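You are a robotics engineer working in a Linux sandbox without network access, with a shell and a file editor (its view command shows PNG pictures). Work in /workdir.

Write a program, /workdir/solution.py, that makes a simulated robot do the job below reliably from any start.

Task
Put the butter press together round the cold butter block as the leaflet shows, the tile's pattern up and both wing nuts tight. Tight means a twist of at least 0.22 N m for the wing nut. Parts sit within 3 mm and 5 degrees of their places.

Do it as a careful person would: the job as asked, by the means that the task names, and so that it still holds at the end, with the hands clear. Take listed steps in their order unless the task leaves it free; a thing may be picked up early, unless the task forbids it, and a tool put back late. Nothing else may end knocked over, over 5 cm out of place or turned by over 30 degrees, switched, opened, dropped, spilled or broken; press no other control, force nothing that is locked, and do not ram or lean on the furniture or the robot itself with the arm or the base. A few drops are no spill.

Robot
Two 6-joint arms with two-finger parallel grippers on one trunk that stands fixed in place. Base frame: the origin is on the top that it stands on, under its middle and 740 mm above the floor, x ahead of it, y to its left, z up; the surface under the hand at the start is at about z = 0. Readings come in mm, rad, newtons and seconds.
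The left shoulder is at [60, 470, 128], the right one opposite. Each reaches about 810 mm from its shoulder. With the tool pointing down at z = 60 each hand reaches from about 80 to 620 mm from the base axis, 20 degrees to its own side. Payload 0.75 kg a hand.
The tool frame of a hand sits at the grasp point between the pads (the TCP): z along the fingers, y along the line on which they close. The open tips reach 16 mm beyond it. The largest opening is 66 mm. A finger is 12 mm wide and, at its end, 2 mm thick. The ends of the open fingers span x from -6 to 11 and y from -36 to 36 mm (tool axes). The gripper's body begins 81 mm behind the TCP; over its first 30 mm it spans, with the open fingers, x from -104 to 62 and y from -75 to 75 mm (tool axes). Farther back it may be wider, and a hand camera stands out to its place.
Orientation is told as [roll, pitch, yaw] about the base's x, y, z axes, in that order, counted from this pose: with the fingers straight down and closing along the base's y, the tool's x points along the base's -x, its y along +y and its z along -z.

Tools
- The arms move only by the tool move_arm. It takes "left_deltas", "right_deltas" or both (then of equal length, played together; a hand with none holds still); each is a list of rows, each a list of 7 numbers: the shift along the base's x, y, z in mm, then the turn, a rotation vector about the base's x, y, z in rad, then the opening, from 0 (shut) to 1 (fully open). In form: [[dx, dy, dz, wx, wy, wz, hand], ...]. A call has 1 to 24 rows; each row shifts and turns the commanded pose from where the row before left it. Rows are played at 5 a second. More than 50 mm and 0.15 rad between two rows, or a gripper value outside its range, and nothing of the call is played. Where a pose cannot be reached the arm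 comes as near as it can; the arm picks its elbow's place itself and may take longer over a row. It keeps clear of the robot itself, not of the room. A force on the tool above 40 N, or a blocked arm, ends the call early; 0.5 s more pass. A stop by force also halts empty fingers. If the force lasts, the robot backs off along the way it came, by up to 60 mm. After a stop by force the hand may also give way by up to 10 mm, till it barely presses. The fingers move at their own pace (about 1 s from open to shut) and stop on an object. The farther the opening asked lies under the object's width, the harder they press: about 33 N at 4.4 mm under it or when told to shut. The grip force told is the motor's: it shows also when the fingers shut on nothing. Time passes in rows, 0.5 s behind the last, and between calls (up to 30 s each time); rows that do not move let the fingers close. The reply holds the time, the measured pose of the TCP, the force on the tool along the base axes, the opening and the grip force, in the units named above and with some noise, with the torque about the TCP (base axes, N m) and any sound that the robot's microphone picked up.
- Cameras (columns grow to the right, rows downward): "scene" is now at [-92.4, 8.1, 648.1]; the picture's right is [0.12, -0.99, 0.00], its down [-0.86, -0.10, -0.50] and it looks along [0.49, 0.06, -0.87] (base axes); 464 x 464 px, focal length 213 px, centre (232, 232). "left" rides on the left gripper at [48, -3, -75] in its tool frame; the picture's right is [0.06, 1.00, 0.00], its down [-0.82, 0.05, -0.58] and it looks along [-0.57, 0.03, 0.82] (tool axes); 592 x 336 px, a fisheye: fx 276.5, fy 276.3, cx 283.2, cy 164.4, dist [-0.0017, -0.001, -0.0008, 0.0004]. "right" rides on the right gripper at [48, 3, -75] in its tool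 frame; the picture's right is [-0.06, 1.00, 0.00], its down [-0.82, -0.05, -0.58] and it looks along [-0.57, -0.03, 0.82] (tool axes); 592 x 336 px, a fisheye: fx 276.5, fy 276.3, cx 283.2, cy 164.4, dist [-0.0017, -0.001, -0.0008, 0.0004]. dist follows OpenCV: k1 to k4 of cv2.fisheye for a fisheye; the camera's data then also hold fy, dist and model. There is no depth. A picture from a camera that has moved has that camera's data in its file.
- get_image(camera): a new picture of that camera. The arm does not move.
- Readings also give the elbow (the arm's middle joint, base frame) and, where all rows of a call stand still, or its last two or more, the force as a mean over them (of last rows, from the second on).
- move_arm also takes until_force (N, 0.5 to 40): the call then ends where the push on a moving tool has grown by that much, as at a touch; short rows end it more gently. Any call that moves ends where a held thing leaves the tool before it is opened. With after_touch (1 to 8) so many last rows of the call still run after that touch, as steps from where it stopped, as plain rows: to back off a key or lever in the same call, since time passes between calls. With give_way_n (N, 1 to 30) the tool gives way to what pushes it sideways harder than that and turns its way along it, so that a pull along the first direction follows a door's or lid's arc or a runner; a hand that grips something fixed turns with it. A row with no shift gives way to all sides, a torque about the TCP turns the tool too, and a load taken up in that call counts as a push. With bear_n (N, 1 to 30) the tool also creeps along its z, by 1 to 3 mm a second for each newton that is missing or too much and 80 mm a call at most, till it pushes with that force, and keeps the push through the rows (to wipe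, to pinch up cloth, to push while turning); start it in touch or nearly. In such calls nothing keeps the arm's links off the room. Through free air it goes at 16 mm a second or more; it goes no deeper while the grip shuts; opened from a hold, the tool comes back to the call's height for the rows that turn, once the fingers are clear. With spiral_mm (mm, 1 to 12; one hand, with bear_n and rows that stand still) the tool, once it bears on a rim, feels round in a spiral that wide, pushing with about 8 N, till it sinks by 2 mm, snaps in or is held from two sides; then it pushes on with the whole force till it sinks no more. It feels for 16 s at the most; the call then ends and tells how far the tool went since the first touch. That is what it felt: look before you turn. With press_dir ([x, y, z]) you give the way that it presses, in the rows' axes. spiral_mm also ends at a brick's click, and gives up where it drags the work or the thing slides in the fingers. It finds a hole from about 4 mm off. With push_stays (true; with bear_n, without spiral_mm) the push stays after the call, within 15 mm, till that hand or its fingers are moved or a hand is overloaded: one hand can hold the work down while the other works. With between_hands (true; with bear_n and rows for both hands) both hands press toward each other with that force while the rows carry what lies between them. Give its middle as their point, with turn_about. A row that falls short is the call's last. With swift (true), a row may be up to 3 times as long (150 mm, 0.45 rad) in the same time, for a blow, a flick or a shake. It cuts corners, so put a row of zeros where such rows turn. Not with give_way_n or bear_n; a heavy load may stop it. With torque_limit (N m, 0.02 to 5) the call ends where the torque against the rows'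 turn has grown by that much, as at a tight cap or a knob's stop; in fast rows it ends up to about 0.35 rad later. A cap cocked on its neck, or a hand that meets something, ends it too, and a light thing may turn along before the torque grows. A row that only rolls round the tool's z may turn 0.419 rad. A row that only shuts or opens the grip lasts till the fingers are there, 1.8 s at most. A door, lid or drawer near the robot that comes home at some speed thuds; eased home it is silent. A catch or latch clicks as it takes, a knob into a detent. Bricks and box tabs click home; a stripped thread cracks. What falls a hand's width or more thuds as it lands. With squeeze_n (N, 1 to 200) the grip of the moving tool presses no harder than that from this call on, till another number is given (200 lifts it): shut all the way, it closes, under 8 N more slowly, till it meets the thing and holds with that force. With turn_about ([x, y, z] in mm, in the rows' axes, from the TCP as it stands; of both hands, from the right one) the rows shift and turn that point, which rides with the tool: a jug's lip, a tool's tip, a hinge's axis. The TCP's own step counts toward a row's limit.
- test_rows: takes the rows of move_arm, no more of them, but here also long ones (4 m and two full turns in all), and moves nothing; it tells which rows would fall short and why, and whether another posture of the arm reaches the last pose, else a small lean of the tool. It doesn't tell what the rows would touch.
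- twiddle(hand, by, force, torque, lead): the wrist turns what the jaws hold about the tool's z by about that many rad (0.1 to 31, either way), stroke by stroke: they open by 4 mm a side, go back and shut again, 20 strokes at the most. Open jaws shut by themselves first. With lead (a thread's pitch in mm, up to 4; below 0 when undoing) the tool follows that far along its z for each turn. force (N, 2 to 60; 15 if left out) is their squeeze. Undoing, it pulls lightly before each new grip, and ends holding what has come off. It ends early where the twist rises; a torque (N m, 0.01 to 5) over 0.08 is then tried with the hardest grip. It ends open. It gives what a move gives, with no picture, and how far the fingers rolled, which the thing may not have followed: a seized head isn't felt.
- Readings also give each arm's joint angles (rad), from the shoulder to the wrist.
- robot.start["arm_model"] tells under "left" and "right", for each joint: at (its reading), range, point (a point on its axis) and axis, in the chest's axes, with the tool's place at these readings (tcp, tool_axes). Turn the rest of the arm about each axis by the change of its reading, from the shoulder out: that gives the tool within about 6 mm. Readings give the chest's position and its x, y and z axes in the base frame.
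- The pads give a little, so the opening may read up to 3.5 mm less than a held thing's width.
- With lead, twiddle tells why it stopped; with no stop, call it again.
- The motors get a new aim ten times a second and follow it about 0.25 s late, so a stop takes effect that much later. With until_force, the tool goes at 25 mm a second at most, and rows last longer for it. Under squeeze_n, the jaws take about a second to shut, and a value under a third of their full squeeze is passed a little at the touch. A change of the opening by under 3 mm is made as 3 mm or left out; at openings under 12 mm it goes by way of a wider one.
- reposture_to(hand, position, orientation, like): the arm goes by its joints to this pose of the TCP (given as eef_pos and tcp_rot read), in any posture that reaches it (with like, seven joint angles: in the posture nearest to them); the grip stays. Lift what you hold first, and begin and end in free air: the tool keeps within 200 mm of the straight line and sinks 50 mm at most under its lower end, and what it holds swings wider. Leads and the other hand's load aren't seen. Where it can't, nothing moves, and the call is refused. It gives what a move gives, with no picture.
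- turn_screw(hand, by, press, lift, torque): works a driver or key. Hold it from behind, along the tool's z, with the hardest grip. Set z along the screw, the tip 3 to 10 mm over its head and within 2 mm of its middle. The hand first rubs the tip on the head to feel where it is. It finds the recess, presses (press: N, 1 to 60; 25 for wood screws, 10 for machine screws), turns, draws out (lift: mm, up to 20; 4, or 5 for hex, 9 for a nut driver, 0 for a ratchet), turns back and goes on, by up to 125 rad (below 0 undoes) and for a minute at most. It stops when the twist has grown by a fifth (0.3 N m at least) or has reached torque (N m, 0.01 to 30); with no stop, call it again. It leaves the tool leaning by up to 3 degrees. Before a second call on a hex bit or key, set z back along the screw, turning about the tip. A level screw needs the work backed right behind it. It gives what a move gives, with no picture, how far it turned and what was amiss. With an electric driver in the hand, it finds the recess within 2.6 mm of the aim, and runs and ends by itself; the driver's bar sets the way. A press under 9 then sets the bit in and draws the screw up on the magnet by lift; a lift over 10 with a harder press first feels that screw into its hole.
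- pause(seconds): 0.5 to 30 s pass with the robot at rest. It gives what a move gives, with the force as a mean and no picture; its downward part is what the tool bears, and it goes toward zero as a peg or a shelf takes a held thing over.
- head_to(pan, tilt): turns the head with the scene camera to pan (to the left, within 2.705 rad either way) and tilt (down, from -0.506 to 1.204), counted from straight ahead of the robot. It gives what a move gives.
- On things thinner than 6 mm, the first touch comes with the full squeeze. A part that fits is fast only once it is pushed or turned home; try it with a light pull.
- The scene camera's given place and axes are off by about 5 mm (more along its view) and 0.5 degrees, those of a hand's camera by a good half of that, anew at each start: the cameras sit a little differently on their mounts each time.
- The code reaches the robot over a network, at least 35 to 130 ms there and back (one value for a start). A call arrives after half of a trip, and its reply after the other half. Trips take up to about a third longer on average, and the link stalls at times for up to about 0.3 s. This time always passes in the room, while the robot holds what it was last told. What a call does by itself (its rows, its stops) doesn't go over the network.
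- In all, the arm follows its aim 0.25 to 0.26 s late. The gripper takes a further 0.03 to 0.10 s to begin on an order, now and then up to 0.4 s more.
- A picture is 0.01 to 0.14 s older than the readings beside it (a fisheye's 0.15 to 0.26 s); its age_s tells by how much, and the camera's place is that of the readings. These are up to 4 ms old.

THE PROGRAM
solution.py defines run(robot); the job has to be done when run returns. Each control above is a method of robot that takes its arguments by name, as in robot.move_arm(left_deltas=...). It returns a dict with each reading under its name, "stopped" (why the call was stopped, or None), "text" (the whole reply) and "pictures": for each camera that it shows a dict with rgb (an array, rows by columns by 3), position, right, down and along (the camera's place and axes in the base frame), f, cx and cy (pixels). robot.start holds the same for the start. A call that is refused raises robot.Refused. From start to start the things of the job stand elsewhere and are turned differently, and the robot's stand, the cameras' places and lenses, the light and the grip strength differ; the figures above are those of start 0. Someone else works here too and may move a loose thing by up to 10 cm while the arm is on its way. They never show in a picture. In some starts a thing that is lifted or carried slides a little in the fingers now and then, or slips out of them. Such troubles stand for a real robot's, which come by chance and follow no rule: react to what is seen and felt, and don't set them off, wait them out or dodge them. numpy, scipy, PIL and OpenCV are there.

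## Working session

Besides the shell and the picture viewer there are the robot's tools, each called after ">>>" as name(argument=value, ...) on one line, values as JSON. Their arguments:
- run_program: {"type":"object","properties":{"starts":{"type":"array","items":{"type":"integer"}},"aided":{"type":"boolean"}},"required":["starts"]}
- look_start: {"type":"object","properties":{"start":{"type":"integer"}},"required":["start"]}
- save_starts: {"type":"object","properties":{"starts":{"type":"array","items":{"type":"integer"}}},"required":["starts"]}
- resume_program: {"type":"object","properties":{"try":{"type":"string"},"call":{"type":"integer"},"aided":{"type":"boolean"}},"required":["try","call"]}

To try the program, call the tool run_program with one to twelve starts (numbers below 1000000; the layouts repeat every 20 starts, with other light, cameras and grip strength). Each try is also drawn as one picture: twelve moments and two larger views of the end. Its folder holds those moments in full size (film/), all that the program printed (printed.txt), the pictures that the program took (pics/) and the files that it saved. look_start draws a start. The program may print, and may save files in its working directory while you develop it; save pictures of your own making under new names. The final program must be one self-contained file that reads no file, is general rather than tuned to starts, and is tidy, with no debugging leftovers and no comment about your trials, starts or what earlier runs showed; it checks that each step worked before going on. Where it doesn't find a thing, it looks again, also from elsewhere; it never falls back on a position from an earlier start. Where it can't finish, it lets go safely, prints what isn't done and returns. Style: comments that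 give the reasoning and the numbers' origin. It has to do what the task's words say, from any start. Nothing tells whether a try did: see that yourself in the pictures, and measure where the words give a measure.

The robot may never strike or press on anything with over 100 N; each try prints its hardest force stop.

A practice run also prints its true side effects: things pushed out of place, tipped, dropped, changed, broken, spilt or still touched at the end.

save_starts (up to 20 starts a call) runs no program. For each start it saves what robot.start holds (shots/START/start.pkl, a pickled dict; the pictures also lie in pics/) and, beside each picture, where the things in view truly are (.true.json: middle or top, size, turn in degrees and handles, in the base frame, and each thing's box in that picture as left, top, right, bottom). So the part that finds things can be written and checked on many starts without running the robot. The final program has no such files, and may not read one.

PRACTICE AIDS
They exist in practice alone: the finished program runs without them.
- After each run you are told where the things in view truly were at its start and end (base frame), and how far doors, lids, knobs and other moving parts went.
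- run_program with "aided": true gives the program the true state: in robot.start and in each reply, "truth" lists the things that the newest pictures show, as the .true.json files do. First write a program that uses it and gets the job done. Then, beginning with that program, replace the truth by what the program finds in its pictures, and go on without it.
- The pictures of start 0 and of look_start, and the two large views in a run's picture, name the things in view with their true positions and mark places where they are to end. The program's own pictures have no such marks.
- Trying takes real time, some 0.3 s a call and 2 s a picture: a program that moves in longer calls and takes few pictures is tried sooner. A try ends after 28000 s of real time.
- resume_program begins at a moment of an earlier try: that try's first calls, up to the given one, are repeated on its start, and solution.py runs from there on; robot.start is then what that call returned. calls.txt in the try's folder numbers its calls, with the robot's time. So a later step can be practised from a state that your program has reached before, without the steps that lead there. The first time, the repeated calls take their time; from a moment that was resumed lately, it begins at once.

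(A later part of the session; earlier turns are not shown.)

>>> run_program(starts=[21,25,26,27,29,30,33,35,36,38], aided=true)

```text
start 21: the program ran to its end; ended at 51 s after 32 calls; force stops 0; side effects: none; picture: runs/008_start21/film.png
truly, at the start (base frame, mm): butter press base middle [344.0, 46.0, 68.0], turned -90.0 degrees; pattern tile middle [187.0, -327.0, 18.0], turned -122.0 degrees; cold butter block middle [167.0, -146.0, 23.0], turned 72.0 degrees; long side board middle [202.0, 387.0, 40.0], turned -96.0 degrees; short end board middle [329.0, 406.0, 36.0], turned -96.0 degrees; long side board middle [260.0, 381.0, 40.0], turned -96.0 degrees; short end board middle [328.0, 280.0, 36.0], turned -96.0 degrees; spacer collar middle [424.0, -348.0, 14.0], turned -94.0 degrees; red peg middle [407.0, 431.0, 39.0], turned 84.0 degrees; red peg middle [404.0, 395.0, 39.0], turned 84.0 degrees; red peg middle [400.0, 359.0, 39.0], turned 84.0 degrees; red peg middle [397.0, 323.0, 39.0], turned 84.0 degrees; plunger bar middle [320.0, -272.0, 23.0], turned -90.0 degrees; wing nut middle [418.0, -109.0, 9.0], turned 47.0 degrees; wing nut middle [391.0, -399.0, 17.0], turned -141.0 degrees; green parts board middle [299.0, 347.0, 12.0], turned -96.0 degrees
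truly, at the end (base frame, mm): butter press base middle [344.0, 46.0, 68.0], turned -90.0 degrees; pattern tile middle [187.0, -327.0, 18.0], turned -122.0 degrees; cold butter block middle [167.0, -146.0, 23.0], turned 72.0 degrees; long side board middle [202.0, 387.0, 40.0], turned -96.0 degrees; short end board middle [329.0, 406.0, 36.0], turned -96.0 degrees; spacer collar middle [466.0, -355.0, 11.0], turned -94.0 degrees; long side board middle [260.0, 381.0, 40.0], turned -96.0 degrees; short end board middle [328.0, 280.0, 36.0], turned -96.0 degrees; spacer collar middle [424.0, -348.0, 14.0], turned -94.0 degrees; red peg middle [407.0, 431.0, 39.0], turned 84.0 degrees; red peg middle [404.0, 395.0, 39.0], turned 84.0 degrees; red peg middle [400.0, 359.0, 39.0], turned 84.0 degrees; red peg middle [397.0, 323.0, 39.0], turned 84.0 degrees; plunger bar middle [320.0, -272.0, 23.0], turned -90.0 degrees; wing nut middle [418.0, -109.0, 9.0], turned 47.0 degrees; wing nut middle [391.0, -399.0, 17.0], turned -141.0 degrees
39s real |

start 25: the program ran to its end; ended at 49 s after 32 calls; force stops 0; side effects: none; picture: runs/008_start25/film.png
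truly, at the start (base frame, mm): butter press base middle [344.0, 126.0, 68.0], turned -176.0 degrees; pattern tile middle [215.0, -348.0, 16.0], turned 159.0 degrees; cold butter block middle [172.0, -161.0, 17.0], turned -103.0 degrees; long side board middle [260.0, 392.0, 40.0], turned -89.0 degrees; short end board middle [383.0, 427.0, 36.0], turned -89.0 degrees; spacer collar middle [474.0, -283.0, 14.0], turned 135.0 degrees; long side board middle [318.0, 393.0, 40.0], turned -89.0 degrees; short end board middle [398.0, 301.0, 36.0], turned -89.0 degrees; spacer collar middle [488.0, -86.0, 11.0], turned -111.0 degrees; red peg middle [459.0, 460.0, 39.0], turned 91.0 degrees; red peg middle [459.0, 424.0, 39.0], turned 91.0 degrees; red peg middle [460.0, 388.0, 39.0], turned 91.0 degrees; red peg middle [461.0, 352.0, 39.0], turned 91.0 degrees; plunger bar middle [345.0, -307.0, 23.0], turned -85.0 degrees; wing nut middle [290.0, -138.0, 17.0], turned 69.0 degrees; wing nut middle [504.0, -357.0, 9.0], turned 150.0 degrees
truly, at the end (base frame, mm): butter press base middle [344.0, 126.0, 68.0], turned -176.0 degrees; pattern tile middle [215.0, -348.0, 16.0], turned 159.0 degrees; cold butter block middle [172.0, -161.0, 17.0], turned -103.0 degrees; long side board middle [260.0, 392.0, 40.0], turned -89.0 degrees; short end board middle [383.0, 427.0, 36.0], turned -89.0 degrees; long side board middle [318.0, 393.0, 40.0], turned -89.0 degrees; short end board middle [398.0, 301.0, 36.0], turned -89.0 degrees; red peg middle [459.0, 460.0, 39.0], turned 91.0 degrees; red peg middle [459.0, 424.0, 39.0], turned 91.0 degrees; red peg middle [460.0, 388.0, 39.0], turned 91.0 degrees; red peg middle [461.0, 352.0, 39.0], turned 91.0 degrees;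 plunger bar middle [345.0, -307.0, 23.0], turned -85.0 degrees; wing nut middle [290.0, -138.0, 17.0], turned 69.0 degrees; wing nut middle [504.0, -357.0, 9.0], turned 150.0 degrees; vinegar cruet middle [275.0, -690.0, 46.0], turned 90.0 degrees; green parts board middle [360.0, 364.0, 12.0], turned -89.0 degrees
38s real |

start 26: the program ran to its end; ended at 54 s after 32 calls; force stops 0; side effects: none; picture: runs/008_start26/film.png
truly, at the start (base frame, mm): butter press base middle [321.0, -48.0, 68.0], turned 171.0 degrees; pattern tile middle [243.0, -345.0, 18.0], turned -26.0 degrees; cold butter block middle [259.0, -212.0, 25.0], turned 84.0 degrees; long side board middle [252.0, 317.0, 40.0], turned -97.0 degrees; short end board middle [379.0, 333.0, 36.0], turned -97.0 degrees; spacer collar middle [470.0, -188.0, 14.0], turned 10.0 degrees; long side board middle [310.0, 310.0, 40.0], turned -97.0 degrees; short end board middle [375.0, 207.0, 36.0], turned -97.0 degrees; spacer collar middle [496.0, -343.0, 10.0], turned -25.0 degrees; red peg middle [458.0, 355.0, 39.0], turned 83.0 degrees; red peg middle [454.0, 320.0, 39.0], turned 83.0 degrees; red peg middle [449.0, 284.0, 39.0], turned 83.0 degrees; red peg middle [445.0, 248.0, 39.0], turned 83.0 degrees; plunger bar middle [347.0, -306.0, 23.0], turned -91.0 degrees; wing nut middle [395.0, -331.0, 17.0], turned 92.0 degrees; wing nut middle [408.0, -226.0, 17.0], turned -72.0 degrees
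truly, at the end (base frame, mm): butter press base middle [321.0, -48.0, 68.0], turned 171.0 degrees; pattern tile middle [243.0, -345.0, 18.0], turned -26.0 degrees; cold butter block middle [259.0, -212.0, 25.0], turned 84.0 degrees; long side board middle [252.0, 317.0, 40.0], turned -97.0 degrees; short end board middle [379.0, 333.0, 36.0], turned -97.0 degrees; spacer collar middle [470.0, -188.0, 14.0], turned 10.0 degrees; long side board middle [310.0, 310.0, 40.0], turned -97.0 degrees; short end board middle [375.0, 207.0, 36.0], turned -97.0 degrees; spacer collar middle [496.0, -343.0, 10.0], turned -25.0 degrees; red peg middle [458.0, 355.0, 39.0], turned 83.0 degrees; red peg middle [454.0, 320.0, 39.0], turned 83.0 degrees; red peg middle [449.0, 284.0, 39.0], turned 83.0 degrees; red peg middle [445.0, 248.0, 39.0], turned 83.0 degrees; plunger bar middle [347.0, -306.0, 23.0], turned -91.0 degrees; wing nut middle [395.0, -331.0, 17.0], turned 92.0 degrees; wing nut middle [408.0, -226.0, 17.0], turned -72.0 degrees
42s real |

start 27: the program ran to its end; ended at 52 s after 32 calls; force stops 0; side effects: none; picture: runs/008_start27/film.png
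truly, at the start (base frame, mm): butter press base middle [337.0, 67.0, 68.0], turned 4.0 degrees; pattern tile middle [243.0, -259.0, 18.0], turned 15.0 degrees; cold butter block middle [198.0, -152.0, 22.0], turned -180.0 degrees; long side board middle [237.0, 330.0, 40.0], turned -85.0 degrees; short end board middle [358.0, 373.0, 36.0], turned -85.0 degrees; spacer collar middle [391.0, -303.0, 14.0], turned 156.0 degrees; long side board middle [295.0, 335.0, 40.0], turned -85.0 degrees; short end board middle [380.0, 248.0, 36.0], turned -85.0 degrees; spacer collar middle [497.0, -209.0, 14.0], turned 2.0 degrees; red peg middle [431.0, 411.0, 39.0], turned 95.0 degrees; red peg middle [434.0, 375.0, 39.0], turned 95.0 degrees; red peg middle [437.0, 339.0, 39.0], turned 95.0 degrees; red peg middle [440.0, 303.0, 39.0], turned 95.0 degrees; plunger bar middle [348.0, -236.0, 23.0], turned -104.0 degrees; wing nut middle [460.0, -294.0, 17.0], turned 49.0 degrees; wing nut middle [406.0, -261.0, 17.0], turned -1.0 degrees
truly, at the end (base frame, mm): butter press base middle [337.0, 67.0, 68.0], turned 4.0 degrees; pattern tile middle [243.0, -259.0, 18.0], turned 15.0 degrees; cold butter block middle [198.0, -152.0, 22.0], turned -180.0 degrees; long side board middle [237.0, 330.0, 40.0], turned -85.0 degrees; short end board middle [358.0, 373.0, 36.0], turned -85.0 degrees; spacer collar middle [391.0, -303.0, 14.0], turned 156.0 degrees; long side board middle [295.0, 335.0, 40.0], turned -85.0 degrees; short end board middle [380.0, 248.0, 36.0], turned -85.0 degrees; spacer collar middle [497.0, -209.0, 14.0], turned 2.0 degrees; red peg middle [431.0, 411.0, 39.0], turned 95.0 degrees; red peg middle [434.0, 375.0, 39.0], turned 95.0 degrees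; red peg middle [437.0, 339.0, 39.0], turned 95.0 degrees; red peg middle [440.0, 303.0, 39.0], turned 95.0 degrees; plunger bar middle [348.0, -236.0, 23.0], turned -104.0 degrees; wing nut middle [460.0, -294.0, 17.0], turned 49.0 degrees; wing nut middle [406.0, -261.0, 17.0], turned -1.0 degrees
40s real |

start 29: the program ran to its end; ended at 50 s after 32 calls; force stops 0; side effects: none; picture: runs/008_start29/film.png
truly, at the start (base frame, mm): butter press base middle [328.0, -8.0, 68.0], turned -45.0 degrees; pattern tile middle [238.0, -441.0, 18.0], turned -69.0 degrees; cold butter block middle [207.0, -218.0, 22.0], turned 115.0 degrees; long side board middle [263.0, 351.0, 40.0], turned -92.0 degrees; short end board middle [388.0, 378.0, 36.0], turned -92.0 degrees; spacer collar middle [459.0, -205.0, 14.0], turned 126.0 degrees; long side board middle [321.0, 349.0, 40.0], turned -92.0 degrees; short end board middle [396.0, 252.0, 36.0], turned -92.0 degrees; red peg middle [465.0, 407.0, 39.0], turned 88.0 degrees; red peg middle [464.0, 371.0, 39.0], turned 88.0 degrees; red peg middle [463.0, 335.0, 39.0], turned 88.0 degrees; red peg middle [461.0, 299.0, 39.0], turned 88.0 degrees; plunger bar middle [365.0, -284.0, 23.0], turned -103.0 degrees; wing nut middle [445.0, -442.0, 17.0], turned -65.0 degrees; wing nut middle [526.0, -405.0, 8.0], turned 116.0 degrees; green parts board middle [362.0, 317.0, 12.0], turned -92.0 degrees
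truly, at the end (base frame, mm): butter press base middle [328.0, -8.0, 68.0], turned -45.0 degrees; pattern tile middle [238.0, -441.0, 18.0], turned -69.0 degrees; cold butter block middle [207.0, -218.0, 22.0], turned 115.0 degrees; long side board middle [263.0, 351.0, 40.0], turned -92.0 degrees; short end board middle [388.0, 378.0, 36.0], turned -92.0 degrees; spacer collar middle [459.0, -205.0, 14.0], turned 126.0 degrees; long side board middle [321.0, 349.0, 40.0], turned -92.0 degrees; short end board middle [396.0, 252.0, 36.0], turned -92.0 degrees; spacer collar middle [498.0, -458.0, 11.0], turned -31.0 degrees; red peg middle [465.0, 407.0, 39.0], turned 88.0 degrees; red peg middle [464.0, 371.0, 39.0], turned 88.0 degrees; red peg middle [463.0, 335.0, 39.0], turned 88.0 degrees; red peg middle [461.0, 299.0, 39.0], turned 88.0 degrees; plunger bar middle [365.0, -284.0, 23.0], turned -103.0 degrees; wing nut middle [445.0, -442.0, 17.0], turned -65.0 degrees; wing nut middle [526.0, -405.0, 8.0], turned 116.0 degrees
37s real |

start 30: the program ran to its end; ended at 51 s after 32 calls; force stops 0; side effects: none; picture: runs/008_start30/film.png
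truly, at the start (base frame, mm): butter press base middle [293.0, -37.0, 68.0], turned -156.0 degrees; pattern tile middle [258.0, -445.0, 18.0], turned 98.0 degrees; cold butter block middle [115.0, -253.0, 17.0], turned -96.0 degrees; long side board middle [241.0, 300.0, 40.0], turned -76.0 degrees; short end board middle [354.0, 361.0, 36.0], turned -76.0 degrees; spacer collar middle [463.0, -246.0, 11.0], turned -7.0 degrees; long side board middle [297.0, 314.0, 40.0], turned -76.0 degrees; short end board middle [396.0, 242.0, 36.0], turned -76.0 degrees; spacer collar middle [407.0, -216.0, 14.0], turned -142.0 degrees; red peg middle [420.0, 410.0, 39.0], turned 104.0 degrees; red peg middle [429.0, 375.0, 39.0], turned 104.0 degrees; red peg middle [437.0, 340.0, 39.0], turned 104.0 degrees; red peg middle [446.0, 305.0, 39.0], turned 104.0 degrees; plunger bar middle [327.0, -325.0, 23.0], turned -79.0 degrees; wing nut middle [427.0, -342.0, 21.0], turned -169.0 degrees; wing nut middle [420.0, -432.0, 17.0], turned -159.0 degrees
truly, at the end (base frame, mm): butter press base middle [293.0, -37.0, 68.0], turned -156.0 degrees; pattern tile middle [258.0, -445.0, 18.0], turned 98.0 degrees; cold butter block middle [115.0, -253.0, 17.0], turned -96.0 degrees; long side board middle [241.0, 300.0, 40.0], turned -76.0 degrees; short end board middle [354.0, 361.0, 36.0], turned -76.0 degrees; spacer collar middle [463.0, -246.0, 11.0], turned -7.0 degrees; long side board middle [297.0, 314.0, 40.0], turned -76.0 degrees; short end board middle [396.0, 242.0, 36.0], turned -76.0 degrees; spacer collar middle [407.0, -216.0, 14.0], turned -142.0 degrees; red peg middle [420.0, 410.0, 39.0], turned 104.0 degrees; red peg middle [429.0, 375.0, 39.0],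 turned 104.0 degrees; red peg middle [437.0, 340.0, 39.0], turned 104.0 degrees; red peg middle [446.0, 305.0, 39.0], turned 104.0 degrees; plunger bar middle [327.0, -325.0, 23.0], turned -79.0 degrees; wing nut middle [427.0, -342.0, 21.0], turned -169.0 degrees; wing nut middle [420.0, -432.0, 17.0], turned -159.0 degrees
38s real |

start 33: the program ran to its end; ended at 51 s after 32 calls; force stops 0; side effects: none; picture: runs/008_start33/film.png
truly, at the start (base frame, mm): butter press base middle [365.0, -72.0, 68.0], turned -133.0 degrees; pattern tile middle [249.0, -485.0, 18.0], turned -21.0 degrees; cold butter block middle [116.0, -309.0, 17.0], turned 150.0 degrees; long side board middle [240.0, 289.0, 40.0], turned -96.0 degrees; short end board middle [367.0, 308.0, 36.0], turned -96.0 degrees; spacer collar middle [444.0, -456.0, 14.0], turned 37.0 degrees; long side board middle [298.0, 283.0, 40.0], turned -96.0 degrees; short end board middle [366.0, 181.0, 36.0], turned -96.0 degrees; spacer collar middle [499.0, -438.0, 11.0], turned 64.0 degrees; red peg middle [446.0, 332.0, 39.0], turned 84.0 degrees; red peg middle [442.0, 296.0, 39.0], turned 84.0 degrees; red peg middle [439.0, 260.0, 39.0], turned 84.0 degrees; red peg middle [435.0, 224.0, 39.0], turned 84.0 degrees; plunger bar middle [339.0, -383.0, 23.0], turned -79.0 degrees; wing nut middle [498.0, -347.0, 9.0], turned -84.0 degrees; wing nut middle [428.0, -377.0, 17.0], turned 33.0 degrees
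truly, at the end (base frame, mm): butter press base middle [365.0, -72.0, 68.0], turned -133.0 degrees; pattern tile middle [249.0, -485.0, 18.0], turned -21.0 degrees; cold butter block middle [116.0, -309.0, 17.0], turned 150.0 degrees; long side board middle [240.0, 289.0, 40.0], turned -96.0 degrees; short end board middle [367.0, 308.0, 36.0], turned -96.0 degrees; spacer collar middle [444.0, -456.0, 14.0], turned 37.0 degrees; long side board middle [298.0, 283.0, 40.0], turned -96.0 degrees; short end board middle [366.0, 181.0, 36.0], turned -96.0 degrees; spacer collar middle [499.0, -438.0, 11.0], turned 64.0 degrees; red peg middle [446.0, 332.0, 39.0], turned 84.0 degrees; red peg middle [442.0, 296.0, 39.0], turned 84.0 degrees; red peg middle [439.0, 260.0, 39.0], turned 84.0 degrees; red peg middle [435.0, 224.0, 39.0], turned 84.0 degrees; plunger bar middle [339.0, -383.0, 23.0], turned -79.0 degrees; wing nut middle [498.0, -347.0, 9.0], turned -84.0 degrees; wing nut middle [428.0, -377.0, 17.0], turned 33.0 degrees
40s real |

start 35: the program ran to its end; ended at 50 s after 32 calls; force stops 0; side effects: none; picture: runs/008_start35/film.png
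truly, at the start (base frame, mm): butter press base middle [342.0, -14.0, 68.0], turned -77.0 degrees; pattern tile middle [230.0, -436.0, 18.0], turned -49.0 degrees; cold butter block middle [181.0, -210.0, 21.0], turned -169.0 degrees; long side board middle [266.0, 316.0, 40.0], turned -86.0 degrees; short end board middle [387.0, 357.0, 36.0], turned -86.0 degrees; spacer collar middle [451.0, -190.0, 13.0], turned 97.0 degrees; long side board middle [324.0, 321.0, 40.0], turned -86.0 degrees; short end board middle [408.0, 232.0, 36.0], turned -86.0 degrees; spacer collar middle [491.0, -460.0, 11.0], turned 160.0 degrees; red peg middle [461.0, 395.0, 39.0], turned 94.0 degrees; red peg middle [463.0, 359.0, 39.0], turned 94.0 degrees; red peg middle [466.0, 323.0, 39.0], turned 94.0 degrees; red peg middle [468.0, 287.0, 39.0], turned 94.0 degrees; plunger bar middle [360.0, -320.0, 23.0], turned -93.0 degrees; wing nut middle [453.0, -359.0, 21.0], turned 177.0 degrees; wing nut middle [485.0, -305.0, 17.0], turned -8.0 degrees
truly, at the end (base frame, mm): butter press base middle [342.0, -14.0, 68.0], turned -77.0 degrees; pattern tile middle [230.0, -436.0, 18.0], turned -49.0 degrees; cold butter block middle [181.0, -210.0, 21.0], turned -169.0 degrees; long side board middle [266.0, 316.0, 40.0], turned -86.0 degrees; short end board middle [387.0, 357.0, 36.0], turned -86.0 degrees; spacer collar middle [451.0, -190.0, 13.0], turned 97.0 degrees; long side board middle [324.0, 321.0, 40.0], turned -86.0 degrees; short end board middle [408.0, 232.0, 36.0], turned -86.0 degrees; spacer collar middle [491.0, -460.0, 11.0], turned 160.0 degrees; red peg middle [461.0, 395.0, 39.0], turned 94.0 degrees; red peg middle [463.0, 359.0, 39.0], turned 94.0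 degrees; red peg middle [466.0, 323.0, 39.0], turned 94.0 degrees; red peg middle [468.0, 287.0, 39.0], turned 94.0 degrees; plunger bar middle [360.0, -320.0, 23.0], turned -93.0 degrees; wing nut middle [453.0, -359.0, 21.0], turned 177.0 degrees; wing nut middle [485.0, -305.0, 17.0], turned -8.0 degrees
39s real |

start 36: the program ran to its end; ended at 53 s after 32 calls; force stops 0; side effects: none; picture: runs/008_start36/film.png
truly, at the start (base frame, mm): butter press base middle [312.0, -21.0, 68.0], turned -142.0 degrees; pattern tile middle [242.0, -408.0, 18.0], turned -170.0 degrees; cold butter block middle [135.0, -222.0, 17.0], turned 140.0 degrees; long side board middle [253.0, 336.0, 40.0], turned -101.0 degrees; short end board middle [381.0, 343.0, 36.0], turned -101.0 degrees; spacer collar middle [461.0, -200.0, 14.0], turned 78.0 degrees; long side board middle [310.0, 324.0, 40.0], turned -101.0 degrees; short end board middle [368.0, 217.0, 36.0], turned -101.0 degrees; spacer collar middle [499.0, -265.0, 14.0], turned 79.0 degrees; red peg middle [462.0, 359.0, 39.0], turned 79.0 degrees; red peg middle [455.0, 324.0, 39.0], turned 79.0 degrees; red peg middle [448.0, 288.0, 39.0], turned 79.0 degrees; red peg middle [440.0, 253.0, 39.0], turned 79.0 degrees; plunger bar middle [378.0, -371.0, 23.0], turned -105.0 degrees; wing nut middle [542.0, -330.0, 9.0], turned -150.0 degrees; wing nut middle [496.0, -467.0, 8.0], turned -31.0 degrees
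truly, at the end (base frame, mm): butter press base middle [312.0, -21.0, 68.0], turned -142.0 degrees; pattern tile middle [242.0, -408.0, 18.0], turned -170.0 degrees; cold butter block middle [135.0, -222.0, 17.0], turned 140.0 degrees; long side board middle [253.0, 336.0, 40.0], turned -101.0 degrees; short end board middle [381.0, 343.0, 36.0], turned -101.0 degrees; spacer collar middle [461.0, -200.0, 14.0], turned 78.0 degrees; long side board middle [310.0, 324.0, 40.0], turned -101.0 degrees; short end board middle [368.0, 217.0, 36.0], turned -101.0 degrees; spacer collar middle [499.0, -265.0, 14.0], turned 79.0 degrees; red peg middle [462.0, 359.0, 39.0], turned 79.0 degrees; red peg middle [455.0, 324.0, 39.0], turned 79.0 degrees; red peg middle [448.0, 288.0, 39.0], turned 79.0 degrees; red peg middle [440.0, 253.0, 39.0], turned 79.0 degrees; plunger bar middle [378.0, -371.0, 23.0], turned -105.0 degrees; wing nut middle [542.0, -330.0, 9.0], turned -150.0 degrees; wing nut middle [496.0, -467.0, 8.0], turned -31.0 degrees
39s real |

start 38: the program ran to its end; ended at 50 s after 32 calls; force stops 0; side effects: none; picture: runs/008_start38/film.png
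truly, at the start (base frame, mm): butter press base middle [371.0, 86.0, 68.0], turned 146.0 degrees; pattern tile middle [192.0, -327.0, 14.0], turned 65.0 degrees; cold butter block middle [160.0, -183.0, 17.0], turned 49.0 degrees; long side board middle [245.0, 451.0, 40.0], turned -93.0 degrees; short end board middle [371.0, 477.0, 36.0], turned -93.0 degrees; spacer collar middle [504.0, -193.0, 14.0], turned -162.0 degrees; long side board middle [303.0, 448.0, 40.0], turned -93.0 degrees; short end board middle [377.0, 351.0, 36.0], turned -93.0 degrees; spacer collar middle [450.0, -171.0, 14.0], turned 10.0 degrees; red peg middle [448.0, 505.0, 39.0], turned 87.0 degrees; red peg middle [446.0, 469.0, 39.0], turned 87.0 degrees; red peg middle [445.0, 433.0, 39.0], turned 87.0 degrees; red peg middle [443.0, 397.0, 39.0], turned 87.0 degrees; plunger bar middle [370.0, -222.0, 23.0], turned -90.0 degrees; wing nut middle [301.0, -84.0, 9.0], turned -58.0 degrees; wing nut middle [553.0, -253.0, 9.0], turned -21.0 degrees
truly, at the end (base frame, mm): butter press base middle [371.0, 86.0, 68.0], turned 146.0 degrees; pattern tile middle [192.0, -327.0, 14.0], turned 65.0 degrees; cold butter block middle [160.0, -183.0, 17.0], turned 49.0 degrees; long side board middle [245.0, 451.0, 40.0], turned -93.0 degrees; short end board middle [371.0, 477.0, 36.0], turned -93.0 degrees; spacer collar middle [504.0, -193.0, 14.0], turned -162.0 degrees; long side board middle [303.0, 448.0, 40.0], turned -93.0 degrees; short end board middle [377.0, 351.0, 36.0], turned -93.0 degrees; spacer collar middle [450.0, -171.0, 14.0], turned 10.0 degrees; red peg middle [448.0, 505.0, 39.0], turned 87.0 degrees; red peg middle [446.0, 469.0, 39.0], turned 87.0 degrees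; red peg middle [445.0, 433.0, 39.0], turned 87.0 degrees; red peg middle [443.0, 397.0, 39.0], turned 87.0 degrees; plunger bar middle [370.0, -222.0, 23.0], turned -90.0 degrees; wing nut middle [301.0, -84.0, 9.0], turned -58.0 degrees; wing nut middle [553.0, -253.0, 9.0], turned -21.0 degrees
39s real |
```

```bash
cat /workdir/runs/008_*/out.txt | sort | uniq -c | head
```

```text
(no output)
```

```bash
cd /workdir && ls dev runs && cat solution.py
```

```text
dev:
__pycache__
dlib.py
fit0.py
harness.py
p1_arm.py
t1.py
t2.py
t3.py
t4.py
t5.py
t6.py
vis0.py

runs:
002_start0
003_start2
004_start0
005_start0
006_start4
007_start24
007_start4
008_start21
008_start25
008_start26
008_start27
008_start29
008_start30
008_start33
008_start35
008_start36
008_start38
import sys; sys.path.insert(0,'/workdir/dev')
from p1_arm import *
import harness
def main(robot):
    A={s:Arm(robot,s) for s in ('left','right')}
    def go(h,x,y,z,yaw=0,lean=0,pic=True):
        a=A[h];g=shift(x,y,z)@pointing_down(yaw,lean)
        if not a.reaches(g): print('unreach',h,x,y,z);return
        r=a.play(a.swing(a.aim,g),still=3)
        if r or distance(a.read(),g)>20: print(h,x,y,z,r,a.read()[:3,3])
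        if pic: robot.get_image(camera=h)
    go('right',300,-300,260,pic=False)
    for x in (470,360,240,120): go('right',x,-290,250,0,0.1 if x>400 else 0)
    go('right',270,-130,240,1.0);go('right',330,-110,230,0.3);go('right',250,-150,240,0.7,0.3);go('right',300,-80,200,1.8,0.1)
    go('right',260,-450,260,pic=False)
    for x in (400,300,190): go('left',x,360,250)
    go('left',270,150,240,-1.0);go('left',330,130,230,-0.3);go('left',250,170,240,-0.7,0.3);go('left',300,110,200,-1.8,0.1)
def run(robot): harness.go(robot,main)
```

```bash
cd /workdir && cat dev/p1_arm.py dev/harness.py
```

```text
import cv2
import numpy as np
from scipy.optimize import least_squares
from scipy.spatial.transform import Rotation

# ---------------------------------------------------------------------------
# Poses: 4 x 4 matrices, in mm and rad
# ---------------------------------------------------------------------------


def pose(rotation=np.eye(3), place=(0, 0, 0)):
    result = np.eye(4)
    result[:3, :3], result[:3, 3] = rotation, place
    return result


def shift(x=0, y=0, z=0):
    return pose(place=(x, y, z))


def turn(x=0, y=0, z=0):
    """The turn by a rotation vector."""
    return pose(cv2.Rodrigues(np.array([x, y, z], float))[0])


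def nudge(step):
    """The pose for six numbers: a rotation vector and a shift."""
    return shift(*step[3:]) @ turn(*step[:3])


def six(p):
    """The inverse of nudge."""
    return np.r_[Rotation.from_matrix(p[:3, :3]).as_rotvec(), p[:3, 3]]


def inv(p):
    return pose(p[:3, :3].T, -p[:3, :3].T @ p[:3, 3])


def apply(p, points):
    return np.asarray(points, float) @ p[:3, :3].T + p[:3, 3]


def heading(p):
    return np.arctan2(p[1, 0], p[0, 0])


def slope(p):
    """The angle between a pose's z and the vertical."""
    return np.arccos(np.clip(p[2, 2], -1, 1))


def distance(a, b):
    return np.linalg.norm(a[:3, 3] - b[:3, 3])


def between(a, b, share):
    step = six(inv(a) @ b)
    return a @ nudge(share * step)


def pointing_down(yaw=0, lean=0):
    """The tool's turn when it faces along yaw, its fingers leaning ahead."""
    return turn(z=yaw) @ turn(y=np.pi - lean)


# ---------------------------------------------------------------------------
# The arms
# ---------------------------------------------------------------------------

# Link lengths and joint ranges as in robot.start["arm_model"]. Here the
# shoulder and elbow angles count from the upright and the straight arm.
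UPPER_ARM, FOREARM, WRIST_TO_TCP = 305.9, 300.0, 200.0
JOINT_LOW = np.array([-3.0, -1.55, 0.22, -2.0, 0.25, -2.98])
JOINT_HIGH = np.array([3.0, 1.38, 2.85, 2.0, 2.12, 2.98])
FULL_OPENING = 66.0
# A joint stays where it is while its command is within about 0.01 rad (the
# shoulder) or 0.006 rad (the others). These steps cross that band both ways.
TAKE_UP = np.array([0.020, 0.030, 0.016, 0.020, 0.020, 0.025])


class Arm:
    """One arm. Poses given to it and by it are true ones, as far as its joint
    offsets are known; `aim` is the command, in the robot's own terms."""

    def __init__(self, robot, side):
        self.robot, self.side = robot, side
        self.reply = robot.start
        model = robot.start["arm_model"][side]
        self.shoulder = np.add(model["point"][1], robot.start["chest position"])
        self.offsets = np.zeros(6)
        self.aim = self.read()
        self.opening = FULL_OPENING

    def forward(self, q):
        upper = turn(z=q[0]) @ turn(y=q[1])
        fore = upper @ turn(y=q[2])
        tool = fore @ turn(z=q[3]) @ turn(y=q[4]) @ turn(z=q[5])
        tool[:3, 3] = (self.shoulder + UPPER_ARM * upper[:3, 2]
                       + FOREARM * fore[:3, 2] + WRIST_TO_TCP * tool[:3, 2])
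        return tool

    def stretch(self, tool):
        """The distance from the shoulder to the wrist."""
        return np.linalg.norm(apply(tool, (0, 0, -WRIST_TO_TCP)) - self.shoulder)

    def joints(self, tool):
        """Joint angles for a pose; out of reach, those of the straight arm."""
        x, y, z = apply(tool, (0, 0, -WRIST_TO_TCP)) - self.shoulder
        cosine = (x * x + y * y + z * z - UPPER_ARM ** 2 - FOREARM ** 2) / (2 * UPPER_ARM * FOREARM)
        elbow = np.arccos(np.clip(cosine, -1, 1))
        swing = np.arctan2(y, x)
        lift = np.arctan2(np.hypot(x, y), z) - np.arctan2(
            FOREARM * np.sin(elbow), UPPER_ARM + FOREARM * np.cos(elbow))
        wrist = (turn(z=swing) @ turn(y=lift + elbow))[:3, :3].T @ tool[:3, :3]
        return np.array([swing, lift, elbow, np.arctan2(wrist[1, 2], wrist[0, 2]),
                         np.arccos(np.clip(wrist[2, 2], -1, 1)), np.arctan2(wrist[2, 1], -wrist[2, 0])])

    def reaches(self, tool):
        q = self.joints(tool) - self.offsets
        return bool(np.all(q > JOINT_LOW) and np.all(q < JOINT_HIGH))

    def read(self):
        roll_pitch_yaw = self.reply[self.side + "_tcp_rot"]
        return pose(Rotation.from_euler("xyz", roll_pitch_yaw).as_matrix(),
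                    self.reply[self.side + "_eef_pos"]) @ pointing_down()

    def true(self, read):
        return self.forward(self.joints(read) + self.offsets)

    def command(self, tool):
        return self.forward(self.joints(tool) - self.offsets)

    @property
    def tool(self):
        return self.true(self.read())

    @property
    def width(self):
        return self.reply[self.side + "_gripper_width"]

    @property
    def force(self):
        return np.array(self.reply[self.side + "_wrist_force"])

    def play(self, aims, opening=None, still=0, pace=40.0, **options):
        """Runs through commanded poses, at most `pace` mm a row, and then
        stands still for some rows. Tells why it was stopped, if it was."""
        if opening is not None:
            self.opening = float(np.clip(opening, 0, FULL_OPENING))
        rows, last = [], self.aim
        for aim in aims:
            spin = six(aim @ inv(last))[:3]
            step = np.r_[aim[:3, 3] - last[:3, 3], spin]
            count = int(max(distance(aim, last) / pace, np.linalg.norm(spin) / 0.14)) + 1
            rows += [step / count] * count
            last = aim
        rows += [np.zeros(6)] * still
        rows = [[*map(float, row), self.opening / FULL_OPENING] for row in rows]
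        self.aim = last
        for first in range(0, len(rows), 24):
            self.reply = self.robot.move_arm(**{self.side + "_deltas": rows[first:first + 24]}, **options)
            if self.reply["stopped"]:
                self.aim = self.read()
                break
        return self.reply["stopped"]

    def swing(self, start, goal):
        """Poses from one to another with all joints moving evenly, which
        stays within reach and within the joints' ranges."""
        a, b = self.joints(start), self.joints(goal)
        count = int(np.max(np.abs(b - a) / [0.06, 0.06, 0.08, 0.12, 0.12, 0.12])) + 1
        return [self.forward(a + (b - a) * (i + 1) / count) for i in range(count)]
"""records every call, so that a try can be replayed and examined offline"""
import pickle, sys, io, contextlib, traceback, time, cv2, numpy as np
def pack(o):
    if not isinstance(o,dict) or not o.get('pictures'): return o
    o=dict(o);o['pictures']={c:dict(p,rgb=cv2.imencode('.png',p['rgb'],[cv2.IMWRITE_PNG_COMPRESSION,1])[1]) for c,p in o['pictures'].items()};return o
def unpack(o):
    if not isinstance(o,dict) or not o.get('pictures'): return o
    o=dict(o);o['pictures']={c:dict(p,rgb=cv2.imdecode(p['rgb'],1)) for c,p in o['pictures'].items()};return o
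class Rec:
    def __init__(s,robot):
        s._r=robot;s.start=robot.start;s.Refused=robot.Refused;s._f=open('log.pkl','wb');s.n=0;s.last=robot.start;s._w(('start',{},pack(robot.start)))
    def _w(s,x): pickle.dump(x,s._f);s._f.flush()
    def __getattr__(s,name):
        def call(**kw):
            s.n+=1
            try: o=getattr(s._r,name)(**kw)
            except s.Refused as e: s._w((name,kw,('refused',str(e))));raise
            s._w((name,kw,pack(o)));s.last=o;return o
        return call
def load(run):
    out=[]
    with open(run if run.endswith('.pkl') else f'/workdir/runs/{run}/log.pkl','rb') as f:
        while True:
            try: out.append(pickle.load(f))
            except (EOFError,pickle.UnpicklingError): return out
class End(BaseException): pass
class Replay:
    class Refused(Exception): pass
    def __init__(s,run,upto=10**9): s.log=load(run);s.start=unpack(s.log[0][2]);s.n=0;s.upto=upto;s.last=s.start
    def __getattr__(s,name):
        def call(**kw):
            s.n+=1
            if s.n>=len(s.log) or s.n>s.upto or s.log[s.n][0]!=name: raise End(f'{s.n} {name}')
            o=s.log[s.n][2]
            if isinstance(o,tuple): raise s.Refused(o[1])
            s.last=o;return unpack(o)
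        return call
def go(robot,fn):
    r=Rec(robot);t=time.time()
    with open('out.txt','w',buffering=1) as f, contextlib.redirect_stdout(f):
        try: fn(r)
        except Exception: traceback.print_exc(file=f)
    lines=open('out.txt').read().splitlines()
    print(f'{time.time()-t:.0f}s real |',(lines[-1] if lines else '')[:200])
```

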